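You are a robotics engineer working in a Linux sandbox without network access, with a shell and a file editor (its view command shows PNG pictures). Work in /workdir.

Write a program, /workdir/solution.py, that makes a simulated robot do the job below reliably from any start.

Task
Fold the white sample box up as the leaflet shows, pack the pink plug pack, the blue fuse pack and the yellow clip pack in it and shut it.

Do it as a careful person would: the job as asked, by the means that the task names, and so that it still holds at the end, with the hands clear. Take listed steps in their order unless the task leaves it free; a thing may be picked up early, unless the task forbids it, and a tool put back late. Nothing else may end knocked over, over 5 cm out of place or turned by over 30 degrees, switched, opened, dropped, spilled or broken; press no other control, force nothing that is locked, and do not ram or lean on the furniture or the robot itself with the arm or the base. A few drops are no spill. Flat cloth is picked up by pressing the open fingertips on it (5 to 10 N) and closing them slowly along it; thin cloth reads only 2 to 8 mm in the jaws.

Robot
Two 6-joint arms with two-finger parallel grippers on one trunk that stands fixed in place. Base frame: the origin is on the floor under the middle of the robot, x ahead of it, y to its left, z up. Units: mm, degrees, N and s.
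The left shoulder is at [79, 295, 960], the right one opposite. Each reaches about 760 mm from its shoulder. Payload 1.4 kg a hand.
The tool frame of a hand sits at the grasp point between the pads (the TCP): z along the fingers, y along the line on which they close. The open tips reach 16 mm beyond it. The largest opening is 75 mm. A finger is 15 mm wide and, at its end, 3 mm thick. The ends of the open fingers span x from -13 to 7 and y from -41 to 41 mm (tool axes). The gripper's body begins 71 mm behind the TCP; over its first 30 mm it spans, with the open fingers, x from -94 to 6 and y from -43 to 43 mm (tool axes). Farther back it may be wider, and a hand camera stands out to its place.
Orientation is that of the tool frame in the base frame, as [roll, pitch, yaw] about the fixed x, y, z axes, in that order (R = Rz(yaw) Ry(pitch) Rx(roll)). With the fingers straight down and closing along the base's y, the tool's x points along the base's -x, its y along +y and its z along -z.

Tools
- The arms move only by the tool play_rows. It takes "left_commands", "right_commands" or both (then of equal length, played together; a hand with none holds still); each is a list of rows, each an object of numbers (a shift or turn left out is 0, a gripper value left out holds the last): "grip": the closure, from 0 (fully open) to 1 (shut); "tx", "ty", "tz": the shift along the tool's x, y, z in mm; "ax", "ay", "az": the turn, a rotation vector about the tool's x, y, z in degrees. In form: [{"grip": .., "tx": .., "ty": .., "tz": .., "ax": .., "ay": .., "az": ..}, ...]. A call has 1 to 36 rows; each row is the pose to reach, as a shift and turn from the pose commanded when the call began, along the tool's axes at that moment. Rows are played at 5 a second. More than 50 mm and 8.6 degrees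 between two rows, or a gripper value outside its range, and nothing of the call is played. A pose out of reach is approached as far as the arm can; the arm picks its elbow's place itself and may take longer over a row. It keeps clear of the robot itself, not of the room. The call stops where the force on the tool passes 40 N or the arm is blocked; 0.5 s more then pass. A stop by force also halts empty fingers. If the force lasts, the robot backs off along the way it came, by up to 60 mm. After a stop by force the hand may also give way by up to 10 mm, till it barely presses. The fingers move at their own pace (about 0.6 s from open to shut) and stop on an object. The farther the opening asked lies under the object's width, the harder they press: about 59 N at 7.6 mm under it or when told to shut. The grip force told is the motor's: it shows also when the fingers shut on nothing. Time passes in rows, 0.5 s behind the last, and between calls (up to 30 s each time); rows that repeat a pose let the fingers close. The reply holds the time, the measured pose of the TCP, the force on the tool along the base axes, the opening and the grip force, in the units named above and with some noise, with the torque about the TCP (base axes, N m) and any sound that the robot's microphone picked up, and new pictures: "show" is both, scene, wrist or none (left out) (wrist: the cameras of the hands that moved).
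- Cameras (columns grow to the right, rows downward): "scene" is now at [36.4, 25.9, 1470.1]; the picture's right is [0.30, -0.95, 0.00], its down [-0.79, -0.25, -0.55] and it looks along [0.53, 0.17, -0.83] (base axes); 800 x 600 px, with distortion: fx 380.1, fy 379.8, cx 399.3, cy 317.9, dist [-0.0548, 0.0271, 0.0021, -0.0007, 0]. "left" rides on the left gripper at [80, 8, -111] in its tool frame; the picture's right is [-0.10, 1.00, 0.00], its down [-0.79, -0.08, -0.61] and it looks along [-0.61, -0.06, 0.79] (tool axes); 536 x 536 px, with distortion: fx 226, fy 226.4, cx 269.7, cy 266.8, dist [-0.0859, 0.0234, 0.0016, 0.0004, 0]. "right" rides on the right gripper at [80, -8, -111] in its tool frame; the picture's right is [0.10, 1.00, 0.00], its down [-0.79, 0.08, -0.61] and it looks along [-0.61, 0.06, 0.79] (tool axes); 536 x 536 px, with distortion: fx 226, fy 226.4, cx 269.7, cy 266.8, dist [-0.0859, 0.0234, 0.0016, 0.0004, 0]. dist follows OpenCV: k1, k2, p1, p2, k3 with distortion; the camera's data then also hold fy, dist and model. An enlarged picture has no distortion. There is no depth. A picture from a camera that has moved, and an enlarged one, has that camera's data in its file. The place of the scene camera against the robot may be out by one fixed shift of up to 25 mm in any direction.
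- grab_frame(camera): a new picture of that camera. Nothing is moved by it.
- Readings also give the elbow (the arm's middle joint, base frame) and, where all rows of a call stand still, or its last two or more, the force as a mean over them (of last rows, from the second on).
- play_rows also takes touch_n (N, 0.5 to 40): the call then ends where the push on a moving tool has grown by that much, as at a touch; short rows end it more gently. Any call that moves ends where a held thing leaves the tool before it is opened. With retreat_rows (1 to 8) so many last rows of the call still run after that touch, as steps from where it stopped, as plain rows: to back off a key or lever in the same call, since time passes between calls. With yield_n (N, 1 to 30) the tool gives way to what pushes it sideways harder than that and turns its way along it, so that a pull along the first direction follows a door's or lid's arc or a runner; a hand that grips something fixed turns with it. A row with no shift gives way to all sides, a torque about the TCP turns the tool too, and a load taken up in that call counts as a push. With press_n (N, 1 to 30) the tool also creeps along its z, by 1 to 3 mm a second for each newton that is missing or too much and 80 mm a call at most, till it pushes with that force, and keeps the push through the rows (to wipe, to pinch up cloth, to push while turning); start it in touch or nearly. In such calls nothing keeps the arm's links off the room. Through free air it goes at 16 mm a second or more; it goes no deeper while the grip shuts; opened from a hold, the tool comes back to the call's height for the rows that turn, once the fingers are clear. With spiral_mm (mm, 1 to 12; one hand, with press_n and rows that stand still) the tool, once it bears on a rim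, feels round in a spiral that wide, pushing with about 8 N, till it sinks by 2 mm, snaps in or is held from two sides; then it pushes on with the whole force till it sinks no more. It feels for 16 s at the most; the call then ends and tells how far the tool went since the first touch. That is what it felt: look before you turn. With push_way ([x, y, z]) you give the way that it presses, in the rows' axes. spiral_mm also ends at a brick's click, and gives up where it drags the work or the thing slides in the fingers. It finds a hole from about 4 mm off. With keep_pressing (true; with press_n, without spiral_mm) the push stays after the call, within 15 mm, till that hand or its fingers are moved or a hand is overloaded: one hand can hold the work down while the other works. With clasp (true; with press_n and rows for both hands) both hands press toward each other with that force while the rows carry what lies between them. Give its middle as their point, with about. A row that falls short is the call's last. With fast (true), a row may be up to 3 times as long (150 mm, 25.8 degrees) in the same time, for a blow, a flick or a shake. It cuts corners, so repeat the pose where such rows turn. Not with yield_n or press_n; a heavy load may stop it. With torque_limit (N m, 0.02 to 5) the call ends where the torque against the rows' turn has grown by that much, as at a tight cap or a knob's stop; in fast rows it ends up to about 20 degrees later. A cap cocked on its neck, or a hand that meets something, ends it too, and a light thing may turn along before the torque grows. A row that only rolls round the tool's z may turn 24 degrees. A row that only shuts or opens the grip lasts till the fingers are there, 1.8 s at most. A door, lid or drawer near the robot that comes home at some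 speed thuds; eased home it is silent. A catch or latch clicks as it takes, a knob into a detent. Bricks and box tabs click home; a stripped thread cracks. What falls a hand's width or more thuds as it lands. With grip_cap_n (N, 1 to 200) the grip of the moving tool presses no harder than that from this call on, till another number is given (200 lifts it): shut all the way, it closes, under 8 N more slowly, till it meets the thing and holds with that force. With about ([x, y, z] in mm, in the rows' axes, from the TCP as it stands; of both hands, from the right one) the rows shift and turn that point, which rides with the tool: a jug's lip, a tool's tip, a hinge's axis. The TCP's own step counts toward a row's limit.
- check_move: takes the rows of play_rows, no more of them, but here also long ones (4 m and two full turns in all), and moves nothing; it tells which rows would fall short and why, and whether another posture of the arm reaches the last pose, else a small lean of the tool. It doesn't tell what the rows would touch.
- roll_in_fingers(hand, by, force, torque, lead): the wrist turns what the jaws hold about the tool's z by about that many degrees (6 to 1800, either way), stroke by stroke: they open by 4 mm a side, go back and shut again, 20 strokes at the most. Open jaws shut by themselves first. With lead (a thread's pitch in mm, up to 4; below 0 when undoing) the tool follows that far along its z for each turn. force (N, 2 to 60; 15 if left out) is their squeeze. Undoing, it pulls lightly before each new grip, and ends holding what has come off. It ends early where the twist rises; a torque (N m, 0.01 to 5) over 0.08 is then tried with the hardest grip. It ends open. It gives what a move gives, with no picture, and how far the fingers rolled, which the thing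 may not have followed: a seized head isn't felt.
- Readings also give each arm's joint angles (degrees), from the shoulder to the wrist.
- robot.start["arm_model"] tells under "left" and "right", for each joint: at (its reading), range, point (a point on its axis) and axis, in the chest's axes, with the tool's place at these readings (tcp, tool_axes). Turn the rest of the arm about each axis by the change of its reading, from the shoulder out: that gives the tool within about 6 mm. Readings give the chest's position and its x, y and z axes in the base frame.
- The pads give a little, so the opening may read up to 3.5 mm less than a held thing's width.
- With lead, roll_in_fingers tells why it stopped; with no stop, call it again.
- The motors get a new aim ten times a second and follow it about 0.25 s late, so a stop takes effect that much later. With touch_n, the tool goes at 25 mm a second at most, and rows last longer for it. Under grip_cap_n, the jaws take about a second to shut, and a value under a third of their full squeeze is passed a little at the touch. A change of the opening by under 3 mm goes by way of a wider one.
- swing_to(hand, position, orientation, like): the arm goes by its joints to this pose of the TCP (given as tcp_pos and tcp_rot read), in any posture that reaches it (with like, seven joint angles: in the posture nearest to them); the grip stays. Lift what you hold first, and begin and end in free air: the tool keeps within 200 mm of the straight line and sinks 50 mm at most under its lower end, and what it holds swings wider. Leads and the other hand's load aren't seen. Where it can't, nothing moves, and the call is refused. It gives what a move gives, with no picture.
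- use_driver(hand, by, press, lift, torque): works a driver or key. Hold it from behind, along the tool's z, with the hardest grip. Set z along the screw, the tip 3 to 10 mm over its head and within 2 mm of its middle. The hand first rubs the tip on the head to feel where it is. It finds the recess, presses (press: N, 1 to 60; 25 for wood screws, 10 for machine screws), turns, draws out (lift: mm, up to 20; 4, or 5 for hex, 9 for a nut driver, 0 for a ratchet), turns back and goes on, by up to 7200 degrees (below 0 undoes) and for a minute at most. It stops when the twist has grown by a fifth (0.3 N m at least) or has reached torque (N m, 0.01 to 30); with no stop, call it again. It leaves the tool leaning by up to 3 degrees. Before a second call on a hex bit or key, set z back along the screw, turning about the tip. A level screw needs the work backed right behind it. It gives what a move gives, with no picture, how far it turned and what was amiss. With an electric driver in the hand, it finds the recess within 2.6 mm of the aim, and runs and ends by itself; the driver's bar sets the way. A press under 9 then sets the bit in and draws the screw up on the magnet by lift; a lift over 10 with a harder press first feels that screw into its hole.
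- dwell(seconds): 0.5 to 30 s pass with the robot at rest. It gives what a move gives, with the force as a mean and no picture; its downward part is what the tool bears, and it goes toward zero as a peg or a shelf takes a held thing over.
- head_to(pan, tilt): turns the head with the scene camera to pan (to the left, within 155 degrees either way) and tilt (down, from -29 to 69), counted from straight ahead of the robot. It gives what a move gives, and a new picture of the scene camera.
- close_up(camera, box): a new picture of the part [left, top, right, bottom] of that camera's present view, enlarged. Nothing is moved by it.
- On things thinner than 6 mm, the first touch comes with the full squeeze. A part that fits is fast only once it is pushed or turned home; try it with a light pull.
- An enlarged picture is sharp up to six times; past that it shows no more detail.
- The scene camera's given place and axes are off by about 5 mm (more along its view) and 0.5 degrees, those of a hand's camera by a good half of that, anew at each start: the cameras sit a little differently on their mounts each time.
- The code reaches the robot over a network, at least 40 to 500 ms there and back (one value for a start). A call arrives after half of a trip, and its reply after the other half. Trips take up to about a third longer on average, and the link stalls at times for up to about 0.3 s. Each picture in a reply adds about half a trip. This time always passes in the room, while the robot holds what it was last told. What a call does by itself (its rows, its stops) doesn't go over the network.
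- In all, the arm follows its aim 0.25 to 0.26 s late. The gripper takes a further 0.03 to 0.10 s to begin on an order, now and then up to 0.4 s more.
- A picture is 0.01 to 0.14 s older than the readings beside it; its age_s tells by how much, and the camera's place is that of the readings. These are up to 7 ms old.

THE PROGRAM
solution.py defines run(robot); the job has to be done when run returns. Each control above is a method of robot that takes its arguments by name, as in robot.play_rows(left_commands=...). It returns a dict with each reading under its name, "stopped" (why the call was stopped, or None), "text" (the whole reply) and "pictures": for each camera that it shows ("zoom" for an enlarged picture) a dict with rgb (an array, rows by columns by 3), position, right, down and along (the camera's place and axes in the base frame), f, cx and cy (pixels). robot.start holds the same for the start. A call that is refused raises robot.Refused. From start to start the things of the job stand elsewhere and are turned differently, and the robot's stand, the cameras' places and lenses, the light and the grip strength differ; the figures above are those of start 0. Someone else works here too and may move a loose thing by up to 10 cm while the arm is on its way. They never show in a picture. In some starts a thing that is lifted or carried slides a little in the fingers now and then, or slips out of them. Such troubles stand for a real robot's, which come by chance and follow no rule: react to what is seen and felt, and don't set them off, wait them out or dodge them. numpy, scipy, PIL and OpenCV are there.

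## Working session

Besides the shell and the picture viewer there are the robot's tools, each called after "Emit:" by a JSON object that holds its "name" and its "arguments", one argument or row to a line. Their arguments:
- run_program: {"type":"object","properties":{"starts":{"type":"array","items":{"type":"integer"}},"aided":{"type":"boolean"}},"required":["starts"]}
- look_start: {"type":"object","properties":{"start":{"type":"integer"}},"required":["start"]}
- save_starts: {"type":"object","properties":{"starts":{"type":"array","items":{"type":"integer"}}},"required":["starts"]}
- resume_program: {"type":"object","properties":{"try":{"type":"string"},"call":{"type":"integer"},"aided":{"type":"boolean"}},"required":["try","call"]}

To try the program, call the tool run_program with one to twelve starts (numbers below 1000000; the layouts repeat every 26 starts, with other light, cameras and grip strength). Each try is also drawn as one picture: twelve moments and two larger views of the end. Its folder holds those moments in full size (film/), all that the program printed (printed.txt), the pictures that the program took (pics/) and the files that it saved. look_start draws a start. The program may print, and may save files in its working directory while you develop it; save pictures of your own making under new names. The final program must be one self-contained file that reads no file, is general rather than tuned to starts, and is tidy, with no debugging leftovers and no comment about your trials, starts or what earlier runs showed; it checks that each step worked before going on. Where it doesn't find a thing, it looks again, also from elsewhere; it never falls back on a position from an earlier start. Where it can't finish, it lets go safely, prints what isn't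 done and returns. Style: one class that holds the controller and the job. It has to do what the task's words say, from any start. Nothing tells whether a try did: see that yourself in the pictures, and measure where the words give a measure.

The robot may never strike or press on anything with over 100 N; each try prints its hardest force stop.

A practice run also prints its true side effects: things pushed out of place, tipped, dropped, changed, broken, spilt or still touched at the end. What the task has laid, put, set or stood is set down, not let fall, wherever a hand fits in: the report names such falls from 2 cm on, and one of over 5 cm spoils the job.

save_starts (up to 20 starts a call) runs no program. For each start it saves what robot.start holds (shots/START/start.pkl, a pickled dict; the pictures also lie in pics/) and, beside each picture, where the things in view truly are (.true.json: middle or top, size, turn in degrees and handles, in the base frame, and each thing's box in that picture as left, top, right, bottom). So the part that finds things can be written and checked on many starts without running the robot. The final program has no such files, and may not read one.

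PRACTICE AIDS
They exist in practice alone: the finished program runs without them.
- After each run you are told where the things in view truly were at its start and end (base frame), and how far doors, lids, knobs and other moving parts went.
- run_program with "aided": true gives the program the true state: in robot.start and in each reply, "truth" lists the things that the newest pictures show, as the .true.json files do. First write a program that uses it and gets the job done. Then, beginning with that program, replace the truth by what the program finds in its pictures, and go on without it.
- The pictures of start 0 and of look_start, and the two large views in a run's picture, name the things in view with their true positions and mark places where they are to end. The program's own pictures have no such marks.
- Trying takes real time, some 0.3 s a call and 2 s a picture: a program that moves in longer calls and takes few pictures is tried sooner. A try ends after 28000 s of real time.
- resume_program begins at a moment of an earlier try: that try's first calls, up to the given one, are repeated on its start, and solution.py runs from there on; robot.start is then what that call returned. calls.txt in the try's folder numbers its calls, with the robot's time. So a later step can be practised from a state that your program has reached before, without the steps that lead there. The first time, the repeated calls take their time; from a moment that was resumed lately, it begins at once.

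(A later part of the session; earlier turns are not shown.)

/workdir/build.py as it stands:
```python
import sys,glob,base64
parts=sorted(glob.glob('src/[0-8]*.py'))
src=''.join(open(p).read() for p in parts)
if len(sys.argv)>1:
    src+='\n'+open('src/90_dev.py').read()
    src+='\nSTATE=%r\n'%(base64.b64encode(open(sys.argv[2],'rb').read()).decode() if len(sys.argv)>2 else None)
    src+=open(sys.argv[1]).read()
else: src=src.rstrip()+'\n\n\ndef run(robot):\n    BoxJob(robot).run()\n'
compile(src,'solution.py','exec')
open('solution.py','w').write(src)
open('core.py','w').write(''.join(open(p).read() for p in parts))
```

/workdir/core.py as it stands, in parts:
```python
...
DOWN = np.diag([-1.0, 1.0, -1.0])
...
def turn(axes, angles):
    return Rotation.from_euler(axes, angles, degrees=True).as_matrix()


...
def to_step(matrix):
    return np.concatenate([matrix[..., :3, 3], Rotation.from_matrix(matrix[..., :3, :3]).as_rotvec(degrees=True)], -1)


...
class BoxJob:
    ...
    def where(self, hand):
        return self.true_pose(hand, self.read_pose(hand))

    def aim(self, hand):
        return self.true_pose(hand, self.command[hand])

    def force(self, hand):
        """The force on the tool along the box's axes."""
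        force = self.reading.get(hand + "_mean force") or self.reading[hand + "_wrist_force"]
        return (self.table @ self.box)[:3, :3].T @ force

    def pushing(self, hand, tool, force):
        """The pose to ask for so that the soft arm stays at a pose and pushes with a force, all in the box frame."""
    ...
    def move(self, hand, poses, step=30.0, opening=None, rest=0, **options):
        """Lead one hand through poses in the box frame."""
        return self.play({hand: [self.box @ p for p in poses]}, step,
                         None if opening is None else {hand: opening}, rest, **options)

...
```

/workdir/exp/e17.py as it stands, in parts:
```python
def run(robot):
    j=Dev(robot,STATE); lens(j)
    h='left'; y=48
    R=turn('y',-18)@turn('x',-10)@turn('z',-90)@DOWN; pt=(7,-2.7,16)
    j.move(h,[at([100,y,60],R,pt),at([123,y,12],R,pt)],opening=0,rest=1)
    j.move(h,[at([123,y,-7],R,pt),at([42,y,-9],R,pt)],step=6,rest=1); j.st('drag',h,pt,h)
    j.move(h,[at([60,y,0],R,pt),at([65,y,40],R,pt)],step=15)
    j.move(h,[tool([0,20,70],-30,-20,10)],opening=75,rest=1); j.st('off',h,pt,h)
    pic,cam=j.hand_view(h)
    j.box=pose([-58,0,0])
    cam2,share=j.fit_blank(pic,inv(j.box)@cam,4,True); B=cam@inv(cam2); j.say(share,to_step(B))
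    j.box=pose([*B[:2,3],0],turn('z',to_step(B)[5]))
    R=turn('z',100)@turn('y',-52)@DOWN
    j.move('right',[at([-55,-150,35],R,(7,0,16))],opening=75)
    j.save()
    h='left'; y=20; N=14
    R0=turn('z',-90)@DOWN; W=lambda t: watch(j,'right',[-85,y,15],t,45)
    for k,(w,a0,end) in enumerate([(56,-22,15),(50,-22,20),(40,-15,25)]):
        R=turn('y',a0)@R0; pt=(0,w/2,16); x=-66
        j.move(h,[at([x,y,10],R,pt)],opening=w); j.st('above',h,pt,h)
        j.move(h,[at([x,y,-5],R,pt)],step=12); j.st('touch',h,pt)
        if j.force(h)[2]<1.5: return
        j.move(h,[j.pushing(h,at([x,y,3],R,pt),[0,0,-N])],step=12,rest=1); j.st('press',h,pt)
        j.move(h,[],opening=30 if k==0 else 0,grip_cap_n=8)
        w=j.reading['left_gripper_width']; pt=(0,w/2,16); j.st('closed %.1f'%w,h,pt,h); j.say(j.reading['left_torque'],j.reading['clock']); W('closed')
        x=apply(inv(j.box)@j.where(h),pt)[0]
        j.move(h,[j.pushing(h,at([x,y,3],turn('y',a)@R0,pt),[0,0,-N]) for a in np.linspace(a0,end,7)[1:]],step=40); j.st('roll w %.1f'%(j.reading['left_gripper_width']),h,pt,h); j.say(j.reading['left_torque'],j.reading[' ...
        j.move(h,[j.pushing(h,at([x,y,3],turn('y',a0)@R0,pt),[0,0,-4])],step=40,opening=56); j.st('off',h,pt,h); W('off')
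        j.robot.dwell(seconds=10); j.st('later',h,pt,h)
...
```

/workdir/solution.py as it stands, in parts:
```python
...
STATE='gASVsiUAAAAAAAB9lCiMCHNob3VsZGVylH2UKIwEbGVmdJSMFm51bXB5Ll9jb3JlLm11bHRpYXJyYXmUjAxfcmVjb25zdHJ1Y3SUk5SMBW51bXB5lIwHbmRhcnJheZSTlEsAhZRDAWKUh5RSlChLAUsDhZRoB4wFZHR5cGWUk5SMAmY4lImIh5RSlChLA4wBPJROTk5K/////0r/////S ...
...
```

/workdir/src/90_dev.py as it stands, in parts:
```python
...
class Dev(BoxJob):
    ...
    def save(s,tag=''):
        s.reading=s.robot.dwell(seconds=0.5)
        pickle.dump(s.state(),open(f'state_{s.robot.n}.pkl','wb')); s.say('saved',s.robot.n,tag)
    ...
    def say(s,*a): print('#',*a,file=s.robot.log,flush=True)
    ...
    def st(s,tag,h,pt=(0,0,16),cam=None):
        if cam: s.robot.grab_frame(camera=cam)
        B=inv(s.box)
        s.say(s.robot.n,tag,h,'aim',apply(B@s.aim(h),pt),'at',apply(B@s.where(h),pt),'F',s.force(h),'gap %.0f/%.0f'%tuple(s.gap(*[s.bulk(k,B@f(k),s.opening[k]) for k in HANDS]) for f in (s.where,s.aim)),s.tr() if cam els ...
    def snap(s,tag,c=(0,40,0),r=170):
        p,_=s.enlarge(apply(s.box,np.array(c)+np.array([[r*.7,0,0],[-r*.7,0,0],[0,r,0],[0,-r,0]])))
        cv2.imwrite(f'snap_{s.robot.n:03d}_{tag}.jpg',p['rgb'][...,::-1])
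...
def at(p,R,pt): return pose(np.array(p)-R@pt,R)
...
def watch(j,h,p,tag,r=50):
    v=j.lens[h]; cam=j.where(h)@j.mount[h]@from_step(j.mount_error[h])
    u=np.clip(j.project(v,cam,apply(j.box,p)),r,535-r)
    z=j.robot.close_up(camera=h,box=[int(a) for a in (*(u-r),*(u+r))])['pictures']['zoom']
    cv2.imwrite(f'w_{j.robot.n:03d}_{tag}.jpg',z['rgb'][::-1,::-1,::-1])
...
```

Emit:
{"name": "resume_program", "arguments": {
  "try": "runs/005_start7",
  "call": 37,
  "aided": true
}}

```text
start 7: the program ran to its end; ended at 190 s after 59 calls; force stops 0; side effects: sample box is still touched; picture: runs/027_start7/film.png
truly, at the start (base frame, mm): white sample box middle [458.0, 43.0, 751.0], turned -5.0 degrees; pink plug pack middle [357.0, -225.0, 759.0], turned -95.0 degrees; white sample box inside top [458.0, 44.0, 753.0], turned -5.0 degrees; blue fuse pack middle [452.0, -289.0, 759.0], turned 8.0 degrees; yellow clip pack middle [484.0, -187.0, 759.0], turned -68.0 degrees; blue trial plug middle [405.0, -365.0, 794.0], turned -90.0 degrees; white sample box left side middle [365.0, 50.0, 751.0], turned to -0.0 degrees (shut 90.0, open 0.0); white sample box left front ear middle [358.0, -35.0, 751.0], turned to -0.0 degrees (shut 90.0, open 0.0); red trial plug middle [405.0, -430.0, 794.0], turned -90.0 degrees; white sample box left back ear middle [372.0, 133.0, 751.0], turned to 0.0 degrees (shut 90.0, open 0.0); white sample box inner wall middle [447.0, -90.0, 751.0], turned to 0.0 degrees (shut 90.0, open 0.0); white twin adaptor middle [507.0, -400.0, 786.0], turned -90.0 degrees; white sample box front wall middle [451.0, -40.0, 751.0], turned to -0.0 degrees (shut 90.0, open 0.0); white sample box wall top middle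 [449.0, -65.0, 751.0], turned to -0.0 degrees (shut 90.0, open 0.0); white sample box back wall middle [465.0, 126.0, 751.0], turned to -0.0 degrees (shut 90.0, open 0.0); white sample box left lid wing middle [389.0, 213.0, 751.0], turned to 0.0 degrees (shut 90.0, open 0.0)
truly, at the end (base frame, mm): white sample box middle [388.0, 52.0, 751.0], turned -1.0 degrees; pink plug pack middle [357.0, -225.0, 759.0], turned -95.0 degrees; white sample box inside top [388.0, 54.0, 753.0], turned -1.0 degrees; blue fuse pack middle [452.0, -289.0, 759.0], turned 8.0 degrees; yellow clip pack middle [484.0, -187.0, 759.0], turned -68.0 degrees; white sample box left side middle [296.0, 54.0, 744.0], turned to -20.2 degrees (shut 90.0, open 0.0); white sample box left back ear middle [298.0, 137.0, 744.0], turned to 1.0 degrees (shut 90.0, open 0.0); white sample box inner wall middle [385.0, -81.0, 752.0], turned to 0.3 degrees (shut 90.0, open 0.0); white sample box wall top middle [386.0, -56.0, 752.0], turned to 0.3 degrees (shut 90.0, open 0.0); white sample box front wall middle [386.0, -31.0, 752.0], turned to 0.2 degrees (shut 90.0, open 0.0); white sample box left front ear middle [295.0, -31.0, 744.0], turned to -0.7 degrees (shut 90.0, open 0.0); white sample box back wall middle [390.0, 135.0, 752.0], turned to 0.1 degrees (shut 90.0, open 0.0); white sample box left lid wing middle [309.0, 218.0, 752.0], turned to -0.0 degrees (shut 90.0, open 0.0); white sample box right front ear middle [479.0, -36.0, 752.0], turned to 0.8 degrees (shut 90.0, open 0.0); white sample box lid middle [392.0, 213.0, 752.0], turned to -0.1 degrees (shut 90.0, open 0.0); white sample box right side middle [481.0, 50.0, 752.0], turned to 0.0 degrees (shut 90.0, open 0.0)
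truly, parts that move: white sample box left side turns from 90 (shut) to 0 (open) degrees: -0 at the start, -39.1 to -0 on the way, -20.2 at the end; white sample box left front ear turns from 90 (shut) to 0 (open) degrees: -0 at the start, -0.8 to 0.1 on the way, -0.7 at the end; white sample box left back ear turns from 90 (shut) to 0 (open) degrees: 0 at the start, 0 to 1.1 on the way, 1 at the end; white sample box inner wall turns from 90 (shut) to 0 (open) degrees: 0 at the start, 0 to 0.3 on the way, 0.3 at the end; white sample box front wall turns from 90 (shut) to 0 (open) degrees: -0 at the start, -0 to 2 on the way, 0.2 at the end; white sample box wall top turns from 90 (shut) to 0 (open) degrees: -0 at the start, -0 to 0.3 on the way, 0.3 at the end; white sample box back wall turns from 90 (shut) to 0 (open) degrees: -0 at the start, -1.4 to 0.1 on the way, 0.1 at the end; white sample box left lid wing turns from 90 (shut) to 0 (open) degrees: 0 at the start, 0 to 0 on the way, -0 at the end
```

```bash
cd /workdir && ./lg | cut -c1-200 | head -40; ./wm 3 20,130,520,400
```

```text
/workdir/runs/027_start7
# 42 drag left aim [42. 48. -9.] at [62.3 44.8  2. ] F [ 1.2 -0.2  2.6] gap 160/156  | box [409.0, 45.0, 752.0] -4.0 tilt 0
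# 45 off left aim [-6.9 20.9 67.3] at [-6.7 21.5 63.9] F [ 2.3 -0.2 -0.2] gap 138/135  | box [407.0, 45.0, 752.0] -4.0 tilt 0
# 0.8938547486033519 [-52.1  -3.1  -0.5   0.1  -0.3   1.2]
# saved 48 
# 50 above left aim [-66.  20.  10.] at [-42.8  14.4  29.8] F [ 3.1 -1.3  4.5] gap 66/66 NS=-1.0 | box [406.0, 45.0, 752.0] -4.0 tilt 0
# 51 touch left aim [-66.  20.  -5.] at [-44.5  13.6  26.8] F [-0.9  0.1 12.6] gap 63/63 
# 52 press left aim [-109.8   50.3  -34.8] at [-61.7  19.4   8.7] F [ 0.4 -2.6 13.7] gap 64/81 
# 54 closed 51.8 left aim [-111.9   50.3  -35.2] at [-68.2  20.5   2.4] F [ 0.2 -1.9 13.2] gap 64/81 NS=-39.1 NBE=1.1 front=1.4 NFE=-0.8 back=-1.1 FFE=1.3 lid=-0.6 | box [392.0, 48.0, 752.0] -2.0 tilt
# [-0.05, -0.2, 0.01] 88.5
# 57 roll w 29.1 left aim [-77.6  29.9 -27.7] at [-60.3  18.6   0.9] F [-0.1 -0.6 12.4] gap 48/51 NS=-17.1 NBE=1.1 front=0.8 NFE=-0.8 FFE=1.1 | box [389.0, 48.0, 751.0] -2.0 tilt 0
# [-0.08, -0.26, -0.02] 91.1
# 60 off left aim [-82.3  34.9  -7. ] at [-71.5  20.1   3.6] F [-1.2 -1.5  2.5] gap 63/68 NS=-29.0 NBE=1.1 front=0.8 NFE=-0.8 FFE=1.1 | box [389.0, 49.0, 755.0] -2.0 tilt 3
# 63 later left aim [-82.3  34.9  -7. ] at [-71.5  20.1   3.6] F [-1.2 -1.5  2.5] gap 63/68 NS=-28.9 NBE=1.1 front=0.7 NFE=-0.8 FFE=1.1 | box [389.0, 49.0, 754.0] -2.0 tilt 2
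# 65 above left aim [-66.  20.  10.] at [-69.2  19.4   8.7] F [-0.  -1.6 -0.1] gap 65/66 NS=-23.5 NBE=1.1 front=0.7 NFE=-0.8 FFE=1.1 | box [392.0, 51.0, 753.0] 0.0 tilt 1
# 66 touch left aim [-66.  20.  -5.] at [-67.6  19.1   3.7] F [-2.1  0.9  5.3] gap 64/62 
# 67 press left aim [-110.5   50.5  -34.8] at [-71.   19.9   1.2] F [ 0.8 -1.5 13.3] gap 64/81 
# 69 closed 47.0 left aim [-111.9   50.5  -35.1] at [-70.5  21.2   1.2] F [ 0.3 -1.8 14.2] gap 64/81 NS=-38.7 NBE=1.1 NFE=-0.8 front=0.6 FFE=1.1 | box [391.0, 51.0, 751.0] 0.0 tilt 0
# [-0.1, -0.2, 0.02] 115.2
# 72 roll w 26.9 left aim [-73.7  27.3 -29.6] at [-62.6  18.9   0.9] F [ 0.9 -1.3  9.8] gap 47/51 NS=-20.1 NBE=1.1 NFE=-0.8 FFE=1.0 | box [390.0, 51.0, 751.0] 0.0 tilt 0
# [-0.07, -0.13, 0.03] 117.5
# 75 off left aim [-84.6  35.   -6.9] at [-75.8  21.    2.1] F [ 0.2 -2.9  2.7] gap 63/68 NS=-28.8 NBE=1.1 NFE=-0.8 FFE=1.0 | box [388.0, 51.0, 753.0] 0.0 tilt 1
# 78 later left aim [-84.6  35.   -6.9] at [-75.8  21.    2.1] F [ 0.2 -2.9  2.7] gap 63/68 NS=-28.8 NBE=1.1 NFE=-0.7 FFE=1.0 | box [388.0, 51.0, 753.0] 0.0 tilt 1
# 80 above left aim [-66.  20.  10.] at [-68.5  22.8   8.8] F [-1.6  0.8 -1. ] gap 67/66 NS=-20.2 NBE=1.1 NFE=-0.7 FFE=0.9 | box [391.0, 51.0, 752.0] -1.0 tilt 0
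# 81 touch left aim [-66.  20.  -5.] at [-65.6  21.3   4.1] F [-1.9  1.2  5.4] gap 65/62 
# 82 press left aim [-108.    47.7  -31.5] at [-69.4  22.1   1.2] F [ 0.6 -0.6 14.8] gap 63/73 
# 84 closed 37.4 left aim [-109.3   47.7  -31.6] at [-69.9  22.9   1.4] F [ 0.7 -1.2 14. ] gap 63/73 NS=-36.6 NBE=1.1 NFE=-0.7 FFE=0.9 | box [390.0, 51.0, 751.0] -1.0 tilt 0
# [-0.11, -0.09, 0.07] 141.3
# 87 roll w 10.2 left aim [-67.9  25.1 -33. ] at [-60.1  19.6  -1.3] F [ 0.6 -0.3 12.3] gap 50/57 NS=-20.2 NBE=1.1 NFE=-0.7 | box [388.0, 51.0, 751.0] -1.0 tilt 0
# [-0.07, -0.08, 0.06] 144.1
# 90 off left aim [-84.   34.5  -5.6] at [-81.6  23.3   1.2] F [-0.  -3.4  1.5] gap 61/65 NS=-20.2 NBE=1.0 NFE=-0.7 FFE=0.9 | box [387.0, 51.0, 751.0] -1.0 tilt 0
# 93 later left aim [-84.   34.5  -5.6] at [-81.6  23.3   1.2] F [-0.  -3.4  1.5] gap 61/65 NS=-20.2 NBE=1.0 NFE=-0.7 FFE=0.9 | box [387.0, 51.0, 751.0] -1.0 tilt 0
# 95 later left aim [-84.   34.5  -5.6] at [-81.6  23.3   1.2] F [-0.  -3.4  1.5] gap 61/65 NS=-20.2 NBE=1.0 NFE=-0.7 FFE=0.8 | box [388.0, 52.0, 751.0] -1.0 tilt 0
# saved 96 
```

```bash
cd /workdir && python3 - <<'E'
s=open('exp/e17.py').read()
s="def run(robot):\n    j=Dev(robot,STATE)\n"+s[s.index("    h='left'; y=20; N=14"):]
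s=s.replace("[(56,-22,15),(50,-22,20),(40,-15,25)]","[(64,-22,15),(56,-22,20),(50,-15,25)]")
s=s.replace("        j.move(h,[at([x,y,10],R,pt)],opening=w); j.st('above',h,pt,h)\n","        if k==0: j.move(h,[at([x,y,60],R,pt),at([x,y,45],R,pt)],opening=w)\n        j.move(h,[at([x,y,10],R,pt)],step=12,opening=w); j.st('above',h,pt,h)\n        if j.force(h)[2]>2.5: return\n")
open('exp/e18.py','w').write(s)
E
python3 build.py exp/e18.py runs/027_start7/state_48.pkl
```

```text
(no output)
```

Emit:
{"name": "resume_program", "arguments": {
  "try": "runs/027_start7",
  "call": 48,
  "aided": true
}}

```text
start 7: the program ran to its end; ended at 192 s after 49 calls; force stops 0; side effects: sample box is still touched; picture: runs/028_start7/film.png
truly, at the start (base frame, mm): white sample box middle [458.0, 43.0, 751.0], turned -5.0 degrees; pink plug pack middle [357.0, -225.0, 759.0], turned -95.0 degrees; white sample box inside top [458.0, 44.0, 753.0], turned -5.0 degrees; blue fuse pack middle [452.0, -289.0, 759.0], turned 8.0 degrees; yellow clip pack middle [484.0, -187.0, 759.0], turned -68.0 degrees; blue trial plug middle [405.0, -365.0, 794.0], turned -90.0 degrees; white sample box left side middle [365.0, 50.0, 751.0], turned to -0.0 degrees (shut 90.0, open 0.0); white sample box left front ear middle [358.0, -35.0, 751.0], turned to -0.0 degrees (shut 90.0, open 0.0); red trial plug middle [405.0, -430.0, 794.0], turned -90.0 degrees; white sample box left back ear middle [372.0, 133.0, 751.0], turned to 0.0 degrees (shut 90.0, open 0.0); white sample box inner wall middle [447.0, -90.0, 751.0], turned to 0.0 degrees (shut 90.0, open 0.0); white twin adaptor middle [507.0, -400.0, 786.0], turned -90.0 degrees; white sample box front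 wall middle [451.0, -40.0, 751.0], turned to -0.0 degrees (shut 90.0, open 0.0); white sample box wall top middle [449.0, -65.0, 751.0], turned to -0.0 degrees (shut 90.0, open 0.0); white sample box back wall middle [465.0, 126.0, 751.0], turned to -0.0 degrees (shut 90.0, open 0.0); white sample box left lid wing middle [389.0, 213.0, 751.0], turned to 0.0 degrees (shut 90.0, open 0.0)
truly, at the end (base frame, mm): white sample box middle [407.0, 46.0, 751.0], turned -5.0 degrees; pink plug pack middle [357.0, -225.0, 759.0], turned -95.0 degrees; white sample box inside top [407.0, 48.0, 753.0], turned -5.0 degrees; blue fuse pack middle [452.0, -289.0, 759.0], turned 8.0 degrees; yellow clip pack middle [484.0, -187.0, 759.0], turned -68.0 degrees; white sample box left side middle [324.0, 53.0, 770.0], turned to 57.5 degrees (shut 90.0, open 0.0); white sample box left back ear middle [331.0, 135.0, 770.0], turned to 0.1 degrees (shut 90.0, open 0.0); white sample box inner wall middle [396.0, -86.0, 752.0], turned to -0.0 degrees (shut 90.0, open 0.0); white sample box wall top middle [398.0, -61.0, 752.0], turned to -0.0 degrees (shut 90.0, open 0.0); white sample box left front ear middle [317.0, -32.0, 770.0], turned to -0.0 degrees (shut 90.0, open 0.0); white sample box front wall middle [400.0, -37.0, 752.0], turned to 0.0 degrees (shut 90.0, open 0.0); white sample box back wall middle [414.0, 129.0, 752.0], turned to 0.0 degrees (shut 90.0, open 0.0); white sample box left lid wing middle [338.0, 217.0, 752.0], turned to 0.0 degrees (shut 90.0, open 0.0); white sample box right front ear middle [493.0, -46.0, 752.0], turned to 0.1 degrees (shut 90.0, open 0.0); white sample box lid middle [420.0, 207.0, 752.0], turned to -0.0 degrees (shut 90.0, open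 0.0); white sample box right side middle [500.0, 39.0, 752.0], turned to 0.1 degrees (shut 90.0, open 0.0)
truly, parts that move: white sample box left side turns from 90 (shut) to 0 (open) degrees: -0 at the start, -0 to 110.4 on the way, 57.5 at the end; white sample box left front ear turns from 90 (shut) to 0 (open) degrees: -0 at the start, -0 to -0 on the way, -0 at the end; white sample box left back ear turns from 90 (shut) to 0 (open) degrees: 0 at the start, 0 to 0.1 on the way, 0.1 at the end; white sample box inner wall turns from 90 (shut) to 0 (open) degrees: 0 at the start, 0 to 0 on the way, -0 at the end; white sample box front wall turns from 90 (shut) to 0 (open) degrees: -0 at the start, -0 to 0.1 on the way, 0 at the end; white sample box wall top turns from 90 (shut) to 0 (open) degrees: -0 at the start, -0 to -0 on the way, -0 at the end; white sample box back wall turns from 90 (shut) to 0 (open) degrees: -0 at the start, -0 to 0.2 on the way, 0 at the end; white sample box left lid wing turns from 90 (shut) to 0 (open) degrees: 0 at the start, 0 to 0 on the way, 0 at the end
```

```bash
cd /workdir && ./lg | cut -c1-170 | head -40; ./wm 3 20,130,520,400
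```

```text
/workdir/runs/028_start7
# 51 above left aim [-66.  20.  10.] at [-66.5  19.7  13.3] F [-0.1 -0.1  1.1] gap 67/66  | box [407.0, 45.0, 752.0] -4.0 tilt 0
# 52 touch left aim [-66.  20.  -5.] at [-65.2  20.8   3. ] F [-1.   0.3  3.3] gap 65/63 
# 53 press left aim [-109.    50.1  -34.8] at [-67.8  22.7   1.2] F [ 0.7 -1.7 12.1] gap 66/82 
# 55 closed 44.2 left aim [-118.7   50.3  -36.8] at [-69.8  22.7   1. ] F [ 1.7 -0.8 11.7] gap 64/82 NS=0.6 | box [407.0, 45.0, 751.0] -4.0 tilt 0
# [-0.09, -0.35, -0.06] 89.9
# 58 roll w 36.5 left aim [-79.3  30.  -27.9] at [-69.9  21.6   2.1] F [-1.9 -0.4 12.7] gap 48/51 NS=44.0 | box [407.0, 45.0, 751.0] -4.0 tilt 0
# [-0.19, -0.39, 0.01] 92.5
# 61 off left aim [-84.1  35.   -6.9] at [-77.   24.2   0.8] F [-1.3 -1.8  4.7] gap 63/68 NS=17.4 | box [407.0, 45.0, 751.0] -4.0 tilt 0
# 64 later left aim [-84.1  35.   -6.9] at [-77.   24.2   0.8] F [-1.3 -1.8  4.7] gap 63/68 NS=17.4 | box [407.0, 45.0, 751.0] -4.0 tilt 0
# 66 above left aim [-66.  20.  10.] at [-69.7  22.1   5.6] F [-0.4 -0.6 -0.1] gap 66/66 NS=17.4 | box [407.0, 45.0, 751.0] -4.0 tilt 0
# 67 touch left aim [-66.  20.  -5.] at [-65.4  18.7   3. ] F [-1.3  0.4  2.1] gap 63/63 
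# 68 press left aim [-109.8   50.3  -34.8] at [-68.5  19.7   1.2] F [-0.3 -1.3 13.3] gap 63/81 
# 70 closed 31.7 left aim [-121.7   50.6  -37.2] at [-70.7  20.5   1. ] F [ 1.7 -1.2 12.4] gap 62/81 NS=24.5 | box [407.0, 45.0, 751.0] -4.0 tilt 0
# [-0.1, -0.35, 0.01] 116.3
# 73 roll w 2.6 left aim [-74.5  27.6 -30.4] at [-60.4  18.   -0.2] F [ 3.7 -3.9 12. ] gap 47/53 NS=105.7 | box [405.0, 45.0, 751.0] -4.0 tilt 0
# [0.09, -0.1, 0.12] 119.6
# 76 off left aim [-85.5  35.2  -6.9] at [-79.3  24.4  -0.2] F [ 1.4 -2.   1.3] gap 63/67 NS=53.9 | box [405.0, 45.0, 751.0] -5.0 tilt 0
# 79 later left aim [-85.5  35.2  -6.9] at [-79.3  24.4  -0.2] F [ 1.4 -2.   1.3] gap 63/67 NS=53.9 | box [405.0, 45.0, 751.0] -5.0 tilt 0
# 81 above left aim [-66.  20.  10.] at [-68.1  22.1   7.6] F [ 0.3  0.1 -1.2] gap 65/65 NS=53.9 | box [405.0, 45.0, 751.0] -5.0 tilt 0
# 82 touch left aim [-66.  20.  -5.] at [-65.5  18.8   2.5] F [-1.4  0.7  4. ] gap 62/61 
# 83 press left aim [-107.1   47.6  -31.5] at [-68.9  19.8   1.2] F [ 0.1 -1.6 13.5] gap 61/74 
# 85 closed 23.0 left aim [-120.6   47.8  -32.8] at [-70.5  20.6   1.4] F [ 1.7 -1.  12.5] gap 60/74 NS=53.9 | box [405.0, 46.0, 751.0] -4.0 tilt 0
# [-0.13, -0.31, -0.01] 143.9
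# 88 roll w 3.2 left aim [-69.   25.5 -33.8] at [-62.5  18.7   0.4] F [-0.2 -0.2 12.9] gap 53/59 NS=110.4 | box [406.0, 46.0, 751.0] -4.0 tilt 0
# [-0.08, -0.15, 0.05] 146.3
# 91 off left aim [-85.1  34.6  -5.5] at [-82.7  23.1   0. ] F [ 0.2 -1.6  2.4] gap 62/65 NS=57.5 | box [406.0, 46.0, 751.0] -5.0 tilt 0
# 94 later left aim [-85.1  34.6  -5.5] at [-82.7  23.1   0. ] F [ 0.2 -1.6  2.4] gap 62/65 NS=57.5 | box [407.0, 46.0, 751.0] -5.0 tilt 0
# 96 later left aim [-85.1  34.6  -5.5] at [-82.7  23.1   0. ] F [ 0.2 -1.6  2.4] gap 62/65 NS=57.5 | box [407.0, 46.0, 751.0] -5.0 tilt 0
# saved 97 
```

```bash
cd /workdir
cat > exp/e19.py <<'E'
def run(robot):
    j=Dev(robot,STATE)
    h='left'; y=20; N=8
    R0=turn('z',-90)@DOWN; W=lambda t: watch(j,'right',[-65,y,15],t,55)
    R=turn('y',-15)@R0
    j.move(h,[at([-72,y,12],R,(0,0,16))],opening=50)
    j.move(h,[],opening=0,grip_cap_n=30); j.st('grip',h,cam=h)
    j.move(h,[j.pushing(h,at([-71.5,y,1.5],turn('y',a)@R0,(0,0,27)),[0,0,-N]) for a in np.linspace(-15,22,7)],step=40); j.st('roll',h,cam=h); j.say(j.reading['left_torque'])
    for k in range(2): j.reading=j.robot.dwell(seconds=30); j.st('held',h,cam=h); j.say(j.reading['left_torque'])
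    j.move(h,[at([-71.5,y,1.5],R0,(0,0,27))])
    j.move(h,[],opening=70); j.st('free',h,cam=h)
    j.move(h,[at([-71.5,y,60],R0,(0,0,16))]); 
    R=turn('y',5)@DOWN; pt=(-13,0,9); y=0
    def arc(a,r=43): return np.array([-71.5-r*np.cos(np.radians(a)),y,1.5+r*np.sin(np.radians(a))])
    j.move('right',[at([40,-190,65],turn('z',80)@turn('y',-45)@DOWN,(7,0,16))])
    j.move(h,[at([-98,y,62],R,pt)],opening=50)
    j.move(h,[at([-96,y,46],R,pt)]); j.st('ready',h,pt,h)
    j.save()
    for a,f,d in ((70,3,55),(85,7,55),(100,8,55),(120,9,60),(140,10,70),(160,11,80),(175,14,90)):
        j.move(h,[j.pushing(h,at(arc(a),R,pt),[f*np.cos(np.radians(d)),0,-f*np.sin(np.radians(d))])],step=15); j.st('push %d'%a,h,pt,h); W('p')
    j.move(h,[at(arc(a),R,pt) for a in (150,120,90)]+[at([-98,y,62],R,pt)],step=20); j.st('free',h,pt,h)
    j.robot.dwell(seconds=20); j.st('later',h,pt,h)
    j.save()
E
python3 build.py exp/e19.py runs/028_start7/state_97.pkl
```

```text
(no output)
```

Emit:
{"name": "resume_program", "arguments": {
  "try": "runs/028_start7",
  "call": 97,
  "aided": true
}}

```text
start 7: the program ran to its end; ended at 308 s after 44 calls; force stops 0; side effects: none; picture: runs/029_start7/film.png
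truly, at the start (base frame, mm): white sample box middle [458.0, 43.0, 751.0], turned -5.0 degrees; pink plug pack middle [357.0, -225.0, 759.0], turned -95.0 degrees; white sample box inside top [458.0, 44.0, 753.0], turned -5.0 degrees; blue fuse pack middle [452.0, -289.0, 759.0], turned 8.0 degrees; yellow clip pack middle [484.0, -187.0, 759.0], turned -68.0 degrees; blue trial plug middle [405.0, -365.0, 794.0], turned -90.0 degrees; white sample box left side middle [365.0, 50.0, 751.0], turned to -0.0 degrees (shut 90.0, open 0.0); white sample box left front ear middle [358.0, -35.0, 751.0], turned to -0.0 degrees (shut 90.0, open 0.0); red trial plug middle [405.0, -430.0, 794.0], turned -90.0 degrees; white sample box left back ear middle [372.0, 133.0, 751.0], turned to 0.0 degrees (shut 90.0, open 0.0); white sample box inner wall middle [447.0, -90.0, 751.0], turned to 0.0 degrees (shut 90.0, open 0.0); white twin adaptor middle [507.0, -400.0, 786.0], turned -90.0 degrees; white sample box front wall middle [451.0, -40.0, 751.0], turned to -0.0 degrees (shut 90.0, open 0.0); white sample box wall top middle [449.0, -65.0, 751.0], turned to -0.0 degrees (shut 90.0, open 0.0); white sample box back wall middle [465.0, 126.0, 751.0], turned to -0.0 degrees (shut 90.0, open 0.0); white sample box left lid wing middle [389.0, 213.0, 751.0], turned to 0.0 degrees (shut 90.0, open 0.0)
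truly, at the end (base frame, mm): white sample box middle [488.0, 53.0, 752.0], turned -1.0 degrees; pink plug pack middle [357.0, -225.0, 759.0], turned -95.0 degrees; white sample box inside top [488.0, 55.0, 753.0], turned -1.0 degrees; blue fuse pack middle [452.0, -289.0, 759.0], turned 8.0 degrees; yellow clip pack middle [484.0, -187.0, 759.0], turned -68.0 degrees; white sample box left side middle [402.0, 55.0, 768.0], turned to 48.9 degrees (shut 90.0, open 0.0); white sample box inner wall middle [485.0, -80.0, 752.0], turned to -0.0 degrees (shut 90.0, open 0.0); white sample box left front ear middle [400.0, -30.0, 768.0], turned to 0.4 degrees (shut 90.0, open 0.0); white sample box wall top middle [485.0, -55.0, 752.0], turned to -0.0 degrees (shut 90.0, open 0.0); white sample box left back ear middle [404.0, 137.0, 768.0], turned to 0.1 degrees (shut 90.0, open 0.0); white sample box front wall middle [486.0, -30.0, 752.0], turned to 0.7 degrees (shut 90.0, open 0.0); white sample box right front ear middle [579.0, -35.0, 752.0], turned to 0.2 degrees (shut 90.0, open 0.0); white sample box left lid wing middle [409.0, 219.0, 752.0], turned to 1.4 degrees (shut 90.0, open 0.0); blue trial plug middle [405.0, -365.0, 794.0], turned -90.0 degrees; white sample box back wall middle [490.0, 136.0, 752.0], turned to -0.3 degrees (shut 90.0, open 0.0); white twin adaptor middle [507.0, -400.0, 786.0], turned -90.0 degrees
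truly, parts that move: white sample box left side turns from 90 (shut) to 0 (open) degrees: -0 at the start, -0 to 111.3 on the way, 48.9 at the end; white sample box left front ear turns from 90 (shut) to 0 (open) degrees: -0 at the start, -0 to 0.4 on the way, 0.4 at the end; white sample box left back ear turns from 90 (shut) to 0 (open) degrees: 0 at the start, 0 to 0.1 on the way, 0.1 at the end; white sample box inner wall turns from 90 (shut) to 0 (open) degrees: 0 at the start, 0 to 0 on the way, -0 at the end; white sample box front wall turns from 90 (shut) to 0 (open) degrees: -0 at the start, -0 to 1.2 on the way, 0.7 at the end; white sample box wall top turns from 90 (shut) to 0 (open) degrees: -0 at the start, -0 to -0 on the way, -0 at the end; white sample box back wall turns from 90 (shut) to 0 (open) degrees: -0 at the start, -0.3 to 5.8 on the way, -0.3 at the end; white sample box left lid wing turns from 90 (shut) to 0 (open) degrees: 0 at the start, 0 to 1.9 on the way, 1.4 at the end
```

```bash
cd /workdir && ./lg | cut -c1-190 | head -40; ./wm 4 20,100,520,400
```

```text
/workdir/runs/029_start7
# 100 grip left aim [-72.  20.  12.] at [-72.5  19.3   9.9] F [-0.1 -0.  -0.3] gap 68/70 NS=75.0 | box [408.0, 46.0, 752.0] -4.0 tilt 0
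# 102 roll left aim [-70.8  27.7  -6.7] at [-70.1  20.3  10.3] F [-2.9  0.3  3.4] gap 57/58 NS=110.8 | box [407.0, 47.0, 751.0] -3.0 tilt 0
# [-0.13, -0.1, 0.16]
# 104 held left aim [-70.8  27.7  -6.7] at [-70.   20.7  10.3] F [-1.  -0.6  6. ] gap 57/58 NS=111.1 | box [407.0, 47.0, 751.0] -4.0 tilt 0
# [-0.05, -0.07, 0.07]
# 106 held left aim [-70.8  27.7  -6.7] at [-70.2  21.2  10.2] F [-0.5 -0.8  6.3] gap 57/58 NS=111.3 | box [407.0, 47.0, 751.0] -4.0 tilt 0
# [-0.09, -0.12, 0.06]
# 109 free left aim [-71.5  20.   12.5] at [-74.1  20.1  10. ] F [ 0.7 -0.2 -0.1] gap 60/60 NS=65.5 | box [407.0, 48.0, 752.0] -3.0 tilt 0
# 114 ready left aim [-96.  -0.  46.] at [-94.4  -0.3  49.6] F [0.1 0.2 0. ] gap 105/103 NS=65.5 | box [407.0, 48.0, 752.0] -3.0 tilt 0
# saved 115 
# 117 push 70 left aim [-80.9   8.7  40.2] at [-84.8   5.6  43.2] F [-0.3  0.1  0.9] gap 103/102 NS=65.5 | box [409.0, 48.0, 751.0] -3.0 tilt 0
# 120 push 85 left aim [-54.7   8.4  36.2] at [-63.9   6.4  42.4] F [-2.2 -0.1  3. ] gap 107/105 NS=62.4 | box [430.0, 49.0, 751.0] -2.0 tilt 0
# 123 push 100 left aim [-40.    8.6  33.8] at [-47.9   7.   38.4] F [-2.9  0.7  1.5] gap 110/108 NS=52.2 | box [453.0, 49.0, 751.0] -2.0 tilt 0
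# 126 push 120 left aim [-27.6  10.1  24.3] at [-35.3   7.9  30.9] F [-2.3  1.3  2. ] gap 113/111 NS=39.8 back=0.6 | box [473.0, 49.0, 754.0] -2.0 tilt 2
# 129 push 140 left aim [-25.5  13.    8. ] at [-30.7  11.1  12.5] F [-2.1  1.   1.2] gap 116/114 NS=34.3 front=0.8 back=5.5 NW=1.8 lid=2.2 | box [479.0, 52.0, 784.0] -2.0 tilt 26
# 132 push 160 left aim [-31.   16.4 -11.4] at [-31.3  11.2   8.2] F [-1.9  0.6  7.2] gap 116/117 NS=31.5 front=1.2 back=5.8 NW=1.9 lid=2.3 | box [478.0, 52.0, 788.0] -2.0 tilt 29
# 135 push 175 left aim [-46.4  22.4 -33.3] at [-32.8  10.4   7.3] F [-0.7  1.8 15. ] gap 117/120 NS=30.9 front=1.2 back=5.8 NW=1.9 lid=2.4 | box [478.0, 52.0, 788.0] -2.0 tilt 29
# 138 free left aim [-98.   0.  62.] at [-95.9   1.2  61.2] F [ 3.2 -1.6 -0.3] gap 109/107 NS=48.9 front=0.7 NW=1.4 | box [488.0, 53.0, 752.0] -1.0 tilt 0
# 140 later left aim [-98.   0.  62.] at [-95.9   1.2  61.2] F [ 3.2 -1.6 -0.3] gap 109/107 NS=48.9 front=0.7 NW=1.4 | box [488.0, 53.0, 752.0] -1.0 tilt 0
# saved 141 
```

```bash
cd /workdir && cat > exp/e20.py <<'E'
def run(robot):
    j=Dev(robot,STATE)
    pt=(7,0,16); h='right'
    R=turn('z',100)@turn('y',-38)@DOWN; c=[35,-45]
    j.move('left',[at([-104,40,62],turn('x',-20)@DOWN,(-13,0,9))],opening=0)
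    j.move(h,[at([*c,40],R,pt),at([*c,6],R,pt)],opening=60)
    j.move(h,[at([*c,0],R,pt),j.pushing(h,at([*c,3],R,pt),[0,0,-14])],step=10,rest=2); j.st('press',h,pt)
    h='left'; R=turn('x',-20)@DOWN; pt=(-16,0,6); y=25
    def arc(a,r=43): return np.array([-71.5-r*np.cos(np.radians(a)),y,1.5+r*np.sin(np.radians(a))])
    j.move(h,[at([-98,y,42],R,pt)],step=10); j.st('ready',h,pt,h)
    j.save()
    for a,f,d in ((70,2,30),(85,5,35),(100,8,40),(120,10,50),(140,11,65),(160,12,80),(175,16,90)):
        j.move(h,[j.pushing(h,at(arc(a),R,pt),[f*np.cos(np.radians(d)),0,-f*np.sin(np.radians(d))])],step=15); j.st('push %d'%a,h,pt,h)
    j.snap('flat',(-50,0,10),90)
    j.move(h,[at(arc(a),R,pt) for a in (150,120,90)]+[at([-98,y,62],R,pt)],step=20); j.st('free',h,pt,h)
    j.robot.dwell(seconds=20); j.st('later',h,pt,h)
    j.save()
E
python3 build.py exp/e20.py runs/029_start7/state_115.pkl
```

```text
(no output)
```

Emit:
{"name": "resume_program", "arguments": {
  "try": "runs/029_start7",
  "call": 115,
  "aided": true
}}

```text
start 7: the program ran to its end; ended at 316 s after 26 calls; force stops 1, the hardest at 40 N; side effects: sample box is still touched; picture: runs/030_start7/film.png
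truly, at the start (base frame, mm): white sample box middle [458.0, 43.0, 751.0], turned -5.0 degrees; pink plug pack middle [357.0, -225.0, 759.0], turned -95.0 degrees; white sample box inside top [458.0, 44.0, 753.0], turned -5.0 degrees; blue fuse pack middle [452.0, -289.0, 759.0], turned 8.0 degrees; yellow clip pack middle [484.0, -187.0, 759.0], turned -68.0 degrees; blue trial plug middle [405.0, -365.0, 794.0], turned -90.0 degrees; white sample box left side middle [365.0, 50.0, 751.0], turned to -0.0 degrees (shut 90.0, open 0.0); white sample box left front ear middle [358.0, -35.0, 751.0], turned to -0.0 degrees (shut 90.0, open 0.0); red trial plug middle [405.0, -430.0, 794.0], turned -90.0 degrees; white sample box left back ear middle [372.0, 133.0, 751.0], turned to 0.0 degrees (shut 90.0, open 0.0); white sample box inner wall middle [447.0, -90.0, 751.0], turned to 0.0 degrees (shut 90.0, open 0.0); white twin adaptor middle [507.0, -400.0, 786.0], turned -90.0 degrees; white sample box front wall middle [451.0, -40.0, 751.0], turned to -0.0 degrees (shut 90.0, open 0.0); white sample box wall top middle [449.0, -65.0, 751.0], turned to -0.0 degrees (shut 90.0, open 0.0); white sample box back wall middle [465.0, 126.0, 751.0], turned to -0.0 degrees (shut 90.0, open 0.0); white sample box left lid wing middle [389.0, 213.0, 751.0], turned to 0.0 degrees (shut 90.0, open 0.0)
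truly, at the end (base frame, mm): white sample box middle [451.0, 39.0, 751.0], turned -5.0 degrees; pink plug pack middle [357.0, -225.0, 759.0], turned -95.0 degrees; white sample box inside top [451.0, 41.0, 753.0], turned -5.0 degrees; blue fuse pack middle [452.0, -289.0, 759.0], turned 8.0 degrees; yellow clip pack middle [484.0, -187.0, 759.0], turned -68.0 degrees; white sample box front wall middle [444.0, -44.0, 751.0], turned to 0.0 degrees (shut 90.0, open 0.0); white sample box wall top middle [442.0, -69.0, 751.0], turned to 0.0 degrees (shut 90.0, open 0.0); white sample box left side middle [377.0, 45.0, 773.0], turned to 82.3 degrees (shut 90.0, open 0.0); white sample box left front ear middle [365.0, -39.0, 772.0], turned to -11.4 degrees (shut 90.0, open 0.0); white sample box inner wall middle [440.0, -93.0, 752.0], turned to -0.0 degrees (shut 90.0, open 0.0); white sample box left back ear middle [379.0, 128.0, 772.0], turned to -11.5 degrees (shut 90.0, open 0.0); white sample box right front ear middle [537.0, -53.0, 752.0], turned to 0.1 degrees (shut 90.0, open 0.0); white sample box right side middle [544.0, 32.0, 752.0], turned to 0.2 degrees (shut 90.0, open 0.0); white sample box back wall middle [458.0, 122.0, 751.0], turned to 0.0 degrees (shut 90.0, open 0.0); white sample box right back ear middle [551.0, 114.0, 752.0], turned to 0.5 degrees (shut 90.0, open 0.0); white sample box left lid wing middle [382.0, 210.0, 752.0], turned to 0.1 degrees (shut 90.0, open 0.0)
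truly, parts that move: white sample box left side turns from 90 (shut) to 0 (open) degrees: -0 at the start, -0 to 146.3 on the way, 82.3 at the end; white sample box left front ear turns from 90 (shut) to 0 (open) degrees: -0 at the start, -26.9 to -0 on the way, -11.4 at the end; white sample box left back ear turns from 90 (shut) to 0 (open) degrees: 0 at the start, -26.8 to 0.1 on the way, -11.5 at the end; white sample box inner wall turns from 90 (shut) to 0 (open) degrees: 0 at the start, 0 to 0 on the way, -0 at the end; white sample box front wall turns from 90 (shut) to 0 (open) degrees: -0 at the start, -0 to -0 on the way, 0 at the end; white sample box wall top turns from 90 (shut) to 0 (open) degrees: -0 at the start, -0 to -0 on the way, 0 at the end; white sample box back wall turns from 90 (shut) to 0 (open) degrees: -0 at the start, -0 to 0.5 on the way, 0 at the end; white sample box left lid wing turns from 90 (shut) to 0 (open) degrees: 0 at the start, 0 to 0.1 on the way, 0.1 at the end
```

```bash
cd /workdir && ./lg | cut -c1-190 | head -40
```

```text
/workdir/runs/030_start7
# 118 press right aim [ -4.8 -83.2 -56.1] at [ 32.6 -44.7  -2.2] F [ 0.7 -2.  16.5] gap 68/96 
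# 120 ready left aim [-98.  25.  42.] at [-99.1  27.2  42.7] F [ 0.5  0.5 -0.3] gap 48/74 NS=65.5 | box [407.0, 48.0, 751.0] -3.0 tilt 0
# saved 121 
# 123 push 70 left aim [-80.2  31.9  42. ] at [-84.5  29.4  43.9] F [-2.   0.4  1.2] gap 44/74 NS=67.6 | box [407.0, 48.0, 751.0] -3.0 tilt 0
# 125 push 85 left aim [-52.7  32.5  44.9] at [-63.2  29.8  48.5] F [-3.   0.1  2.9] gap 47/72 NS=95.3 | box [407.0, 48.0, 751.0] -3.0 tilt 0
# 127 push 100 left aim [-28.2  34.9  43.2] at [-46.   31.6  43.1] F [-4.4  0.   1.2] gap 45/73 NS=119.7 | box [407.0, 48.0, 751.0] -4.0 tilt 0
# 129 push 120 left aim [-15.5  39.8  30.9] at [-36.8  35.2  37.6] F [-1.8 -0.9  2.8] gap 45/76 NS=135.9 NBE=-2.7 NFE=-2.8 | box [408.0, 48.0, 751.0] -4.0 tilt 0
# 131 push 140 left aim [-22.9  46.    9. ] at [-34.7  35.8  34. ] F [-3.2  0.9 10.4] gap 44/72 NS=141.5 NBE=-13.6 NFE=-13.6 | box [408.0, 48.0, 751.0] -4.0 tilt 0
# 133 push 160 left aim [-41.   52.3 -15.1] at [-39.4  34.6  27.1] F [-2.3  1.2 17.1] gap 43/65 NS=146.3 NBE=-26.8 NFE=-26.9 | box [408.0, 48.0, 751.0] -4.0 tilt 0
134 play_rows 291.3 [([-1.0, -1.1, 0.7], 0.0), ([0.0, 0.2, 1.5], 60.5)] ['stops so far: 1, the hardest at 40 N', 'stopped in row 3 (left hand): the force on the tool passed its limit at 40 N
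# 135 push 175 left aim [-70.3  33.9  11.2] at [-70.3  33.9  11.2] F [-0.9 -1.2  0.7] gap 43/66 NS=138.8 NBE=-13.0 NFE=-13.0 | box [408.0, 48.0, 751.0] -4.0 tilt 0
137 play_rows 294.1 [([1.9, -0.1, -1.1], 0.0), ([0.0, 0.3, -0.1], 60.5)] ['stops so far: 1, the hardest at 40 N'] 
# 138 free left aim [-98.  25.  62.] at [-91.4  27.6  55.8] F [ 1.9  0.  -1.1] gap 50/80 NS=82.4 NFE=-11.4 NBE=-11.5 | box [451.0, 39.0, 751.0] -5.0 tilt 0
139 dwell 315.0 [([0.8, -0.1, -0.9], 0.0), ([0.8, -1.0, 1.2], 60.5)] ['stops so far: 1, the hardest at 40 N'] 
# 140 later left aim [-98.  25.  62.] at [-91.4  27.6  55.8] F [ 1.9  0.  -1.1] gap 50/80 NS=82.3 NFE=-11.4 NBE=-11.5 | box [451.0, 39.0, 751.0] -5.0 tilt 0
141 dwell 316.4 [([1.3, -0.6, -0.3], 0.0), ([-0.8, -0.4, 1.9], 60.5)] ['stops so far: 1, the hardest at 40 N'] 
# saved 141 
```

```bash
cd /workdir
cat > exp/e16.py <<'E'
def run(robot):
    j=Dev(robot,STATE)
    h='left'; y=20
    R0=turn('z',-90)@DOWN
    for lean,N,cap in ((3.2,14,9),(3.2,20,12)):
        w=56
        R=turn('y',lean)@R0; pt=(0,-w/2,16); x=66; W=lambda t: watch(j,'right',[90,y,8],t,45)
        j.move(h,[at([x,y,10],R,pt)],opening=w)
        j.move(h,[at([x,y,-3],R,pt),j.pushing(h,at([x,y,3],R,pt),[0,0,-N])],step=12,rest=1); j.st('press',h,pt); W('press')
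        j.say('rot err',to_step(inv(j.box@at([x,y,3],R,pt))@j.where(h)),j.reading['left_torque'])
        pt=(0,-22.5,16); x=68
        j.move(h,[inv(j.box)@j.aim(h)]+[j.pushing(h,at([x,y,3],turn('y',a)@R0,pt),[-2,0,-N]) for a in (-4,-11,-18,-25,-32,-39)],step=40,opening=30,grip_cap_n=cap); W('roll'); j.st('roll w %.1f'%(j.reading['left_gripper_width']),h,pt,h); j.say(j.reading['left_torque'],j.reading['clock'])
        ok=j.robot.fresh['far side']['now']>20
        j.move(h,[at([x,y,4],turn('y',-30)@R0,pt),at([x,y,15],R0,pt)],opening=56); j.st('off',h,pt,h)
        if ok: break
    j.save()
E
python3 build.py exp/e16.py runs/025_start7/state_56.pkl
```

```text
(no output)
```

Emit:
{"name": "resume_program", "arguments": {
  "try": "runs/025_start7",
  "call": 56,
  "aided": true
}}

```text
start 7: the program ran to its end; ended at 115 s after 17 calls; force stops 0; side effects: none; picture: runs/031_start7/film.png
truly, at the start (base frame, mm): white sample box middle [458.0, 43.0, 751.0], turned -5.0 degrees; pink plug pack middle [357.0, -225.0, 759.0], turned -95.0 degrees; white sample box inside top [458.0, 44.0, 753.0], turned -5.0 degrees; blue fuse pack middle [452.0, -289.0, 759.0], turned 8.0 degrees; yellow clip pack middle [484.0, -187.0, 759.0], turned -68.0 degrees; blue trial plug middle [405.0, -365.0, 794.0], turned -90.0 degrees; white sample box left side middle [365.0, 50.0, 751.0], turned to -0.0 degrees (shut 90.0, open 0.0); white sample box left front ear middle [358.0, -35.0, 751.0], turned to -0.0 degrees (shut 90.0, open 0.0); red trial plug middle [405.0, -430.0, 794.0], turned -90.0 degrees; white sample box left back ear middle [372.0, 133.0, 751.0], turned to 0.0 degrees (shut 90.0, open 0.0); white sample box inner wall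 middle [447.0, -90.0, 751.0], turned to 0.0 degrees (shut 90.0, open 0.0); white twin adaptor middle [507.0, -400.0, 786.0], turned -90.0 degrees; white sample box front wall middle [451.0, -40.0, 751.0], turned to -0.0 degrees (shut 90.0, open 0.0); white sample box wall top middle [449.0, -65.0, 751.0], turned to -0.0 degrees (shut 90.0, open 0.0); white sample box back wall middle [465.0, 126.0, 751.0], turned to -0.0 degrees (shut 90.0, open 0.0); white sample box left lid wing middle [389.0, 213.0, 751.0], turned to 0.0 degrees (shut 90.0, open 0.0)
truly, at the end (base frame, mm): white sample box middle [362.0, 49.0, 751.0], turned -2.0 degrees; pink plug pack middle [357.0, -225.0, 759.0], turned -95.0 degrees; white sample box inside top [362.0, 51.0, 753.0], turned -2.0 degrees; blue fuse pack middle [452.0, -289.0, 759.0], turned 8.0 degrees; yellow clip pack middle [484.0, -187.0, 759.0], turned -68.0 degrees; white sample box right side middle [454.0, 46.0, 758.0], turned to 17.3 degrees (shut 90.0, open 0.0); white sample box right front ear middle [452.0, -39.0, 758.0], turned to 0.0 degrees (shut 90.0, open 0.0); white sample box right back ear middle [457.0, 129.0, 758.0], turned to 0.2 degrees (shut 90.0, open 0.0); white sample box inner wall middle [358.0, -84.0, 753.0], turned to -0.0 degrees (shut 90.0, open 0.0); white sample box wall top middle [359.0, -59.0, 752.0], turned to -0.0 degrees (shut 90.0, open 0.0); white sample box front wall middle [360.0, -34.0, 752.0], turned to 0.9 degrees (shut 90.0, open 0.0); white sample box back wall middle [365.0, 132.0, 751.0], turned to 0.0 degrees (shut 90.0, open 0.0); white sample box right lid wing middle [450.0, 210.0, 752.0], turned to 0.8 degrees (shut 90.0, open 0.0); white sample box lid middle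 [367.0, 210.0, 752.0], turned to 0.0 degrees (shut 90.0, open 0.0); white sample box left side middle [269.0, 52.0, 751.0], turned to -0.0 degrees (shut 90.0, open 0.0); white sample box left front ear middle [267.0, -33.0, 751.0], turned to -0.0 degrees (shut 90.0, open 0.0)
truly, parts that move: white sample box left side turns from 90 (shut) to 0 (open) degrees: -0 at the start, -0 to -0 on the way, -0 at the end; white sample box left front ear turns from 90 (shut) to 0 (open) degrees: -0 at the start, -0 to -0 on the way, -0 at the end; white sample box left back ear turns from 90 (shut) to 0 (open) degrees: 0 at the start, 0 to 0 on the way, 0 at the end; white sample box inner wall turns from 90 (shut) to 0 (open) degrees: 0 at the start, 0 to 0 on the way, -0 at the end; white sample box front wall turns from 90 (shut) to 0 (open) degrees: -0 at the start, -0 to 0.9 on the way, 0.9 at the end; white sample box wall top turns from 90 (shut) to 0 (open) degrees: -0 at the start, -0 to -0 on the way, -0 at the end; white sample box back wall turns from 90 (shut) to 0 (open) degrees: -0 at the start, -0 to 0.8 on the way, 0 at the end; white sample box left lid wing turns from 90 (shut) to 0 (open) degrees: 0 at the start, 0 to 0 on the way, 0 at the end
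```

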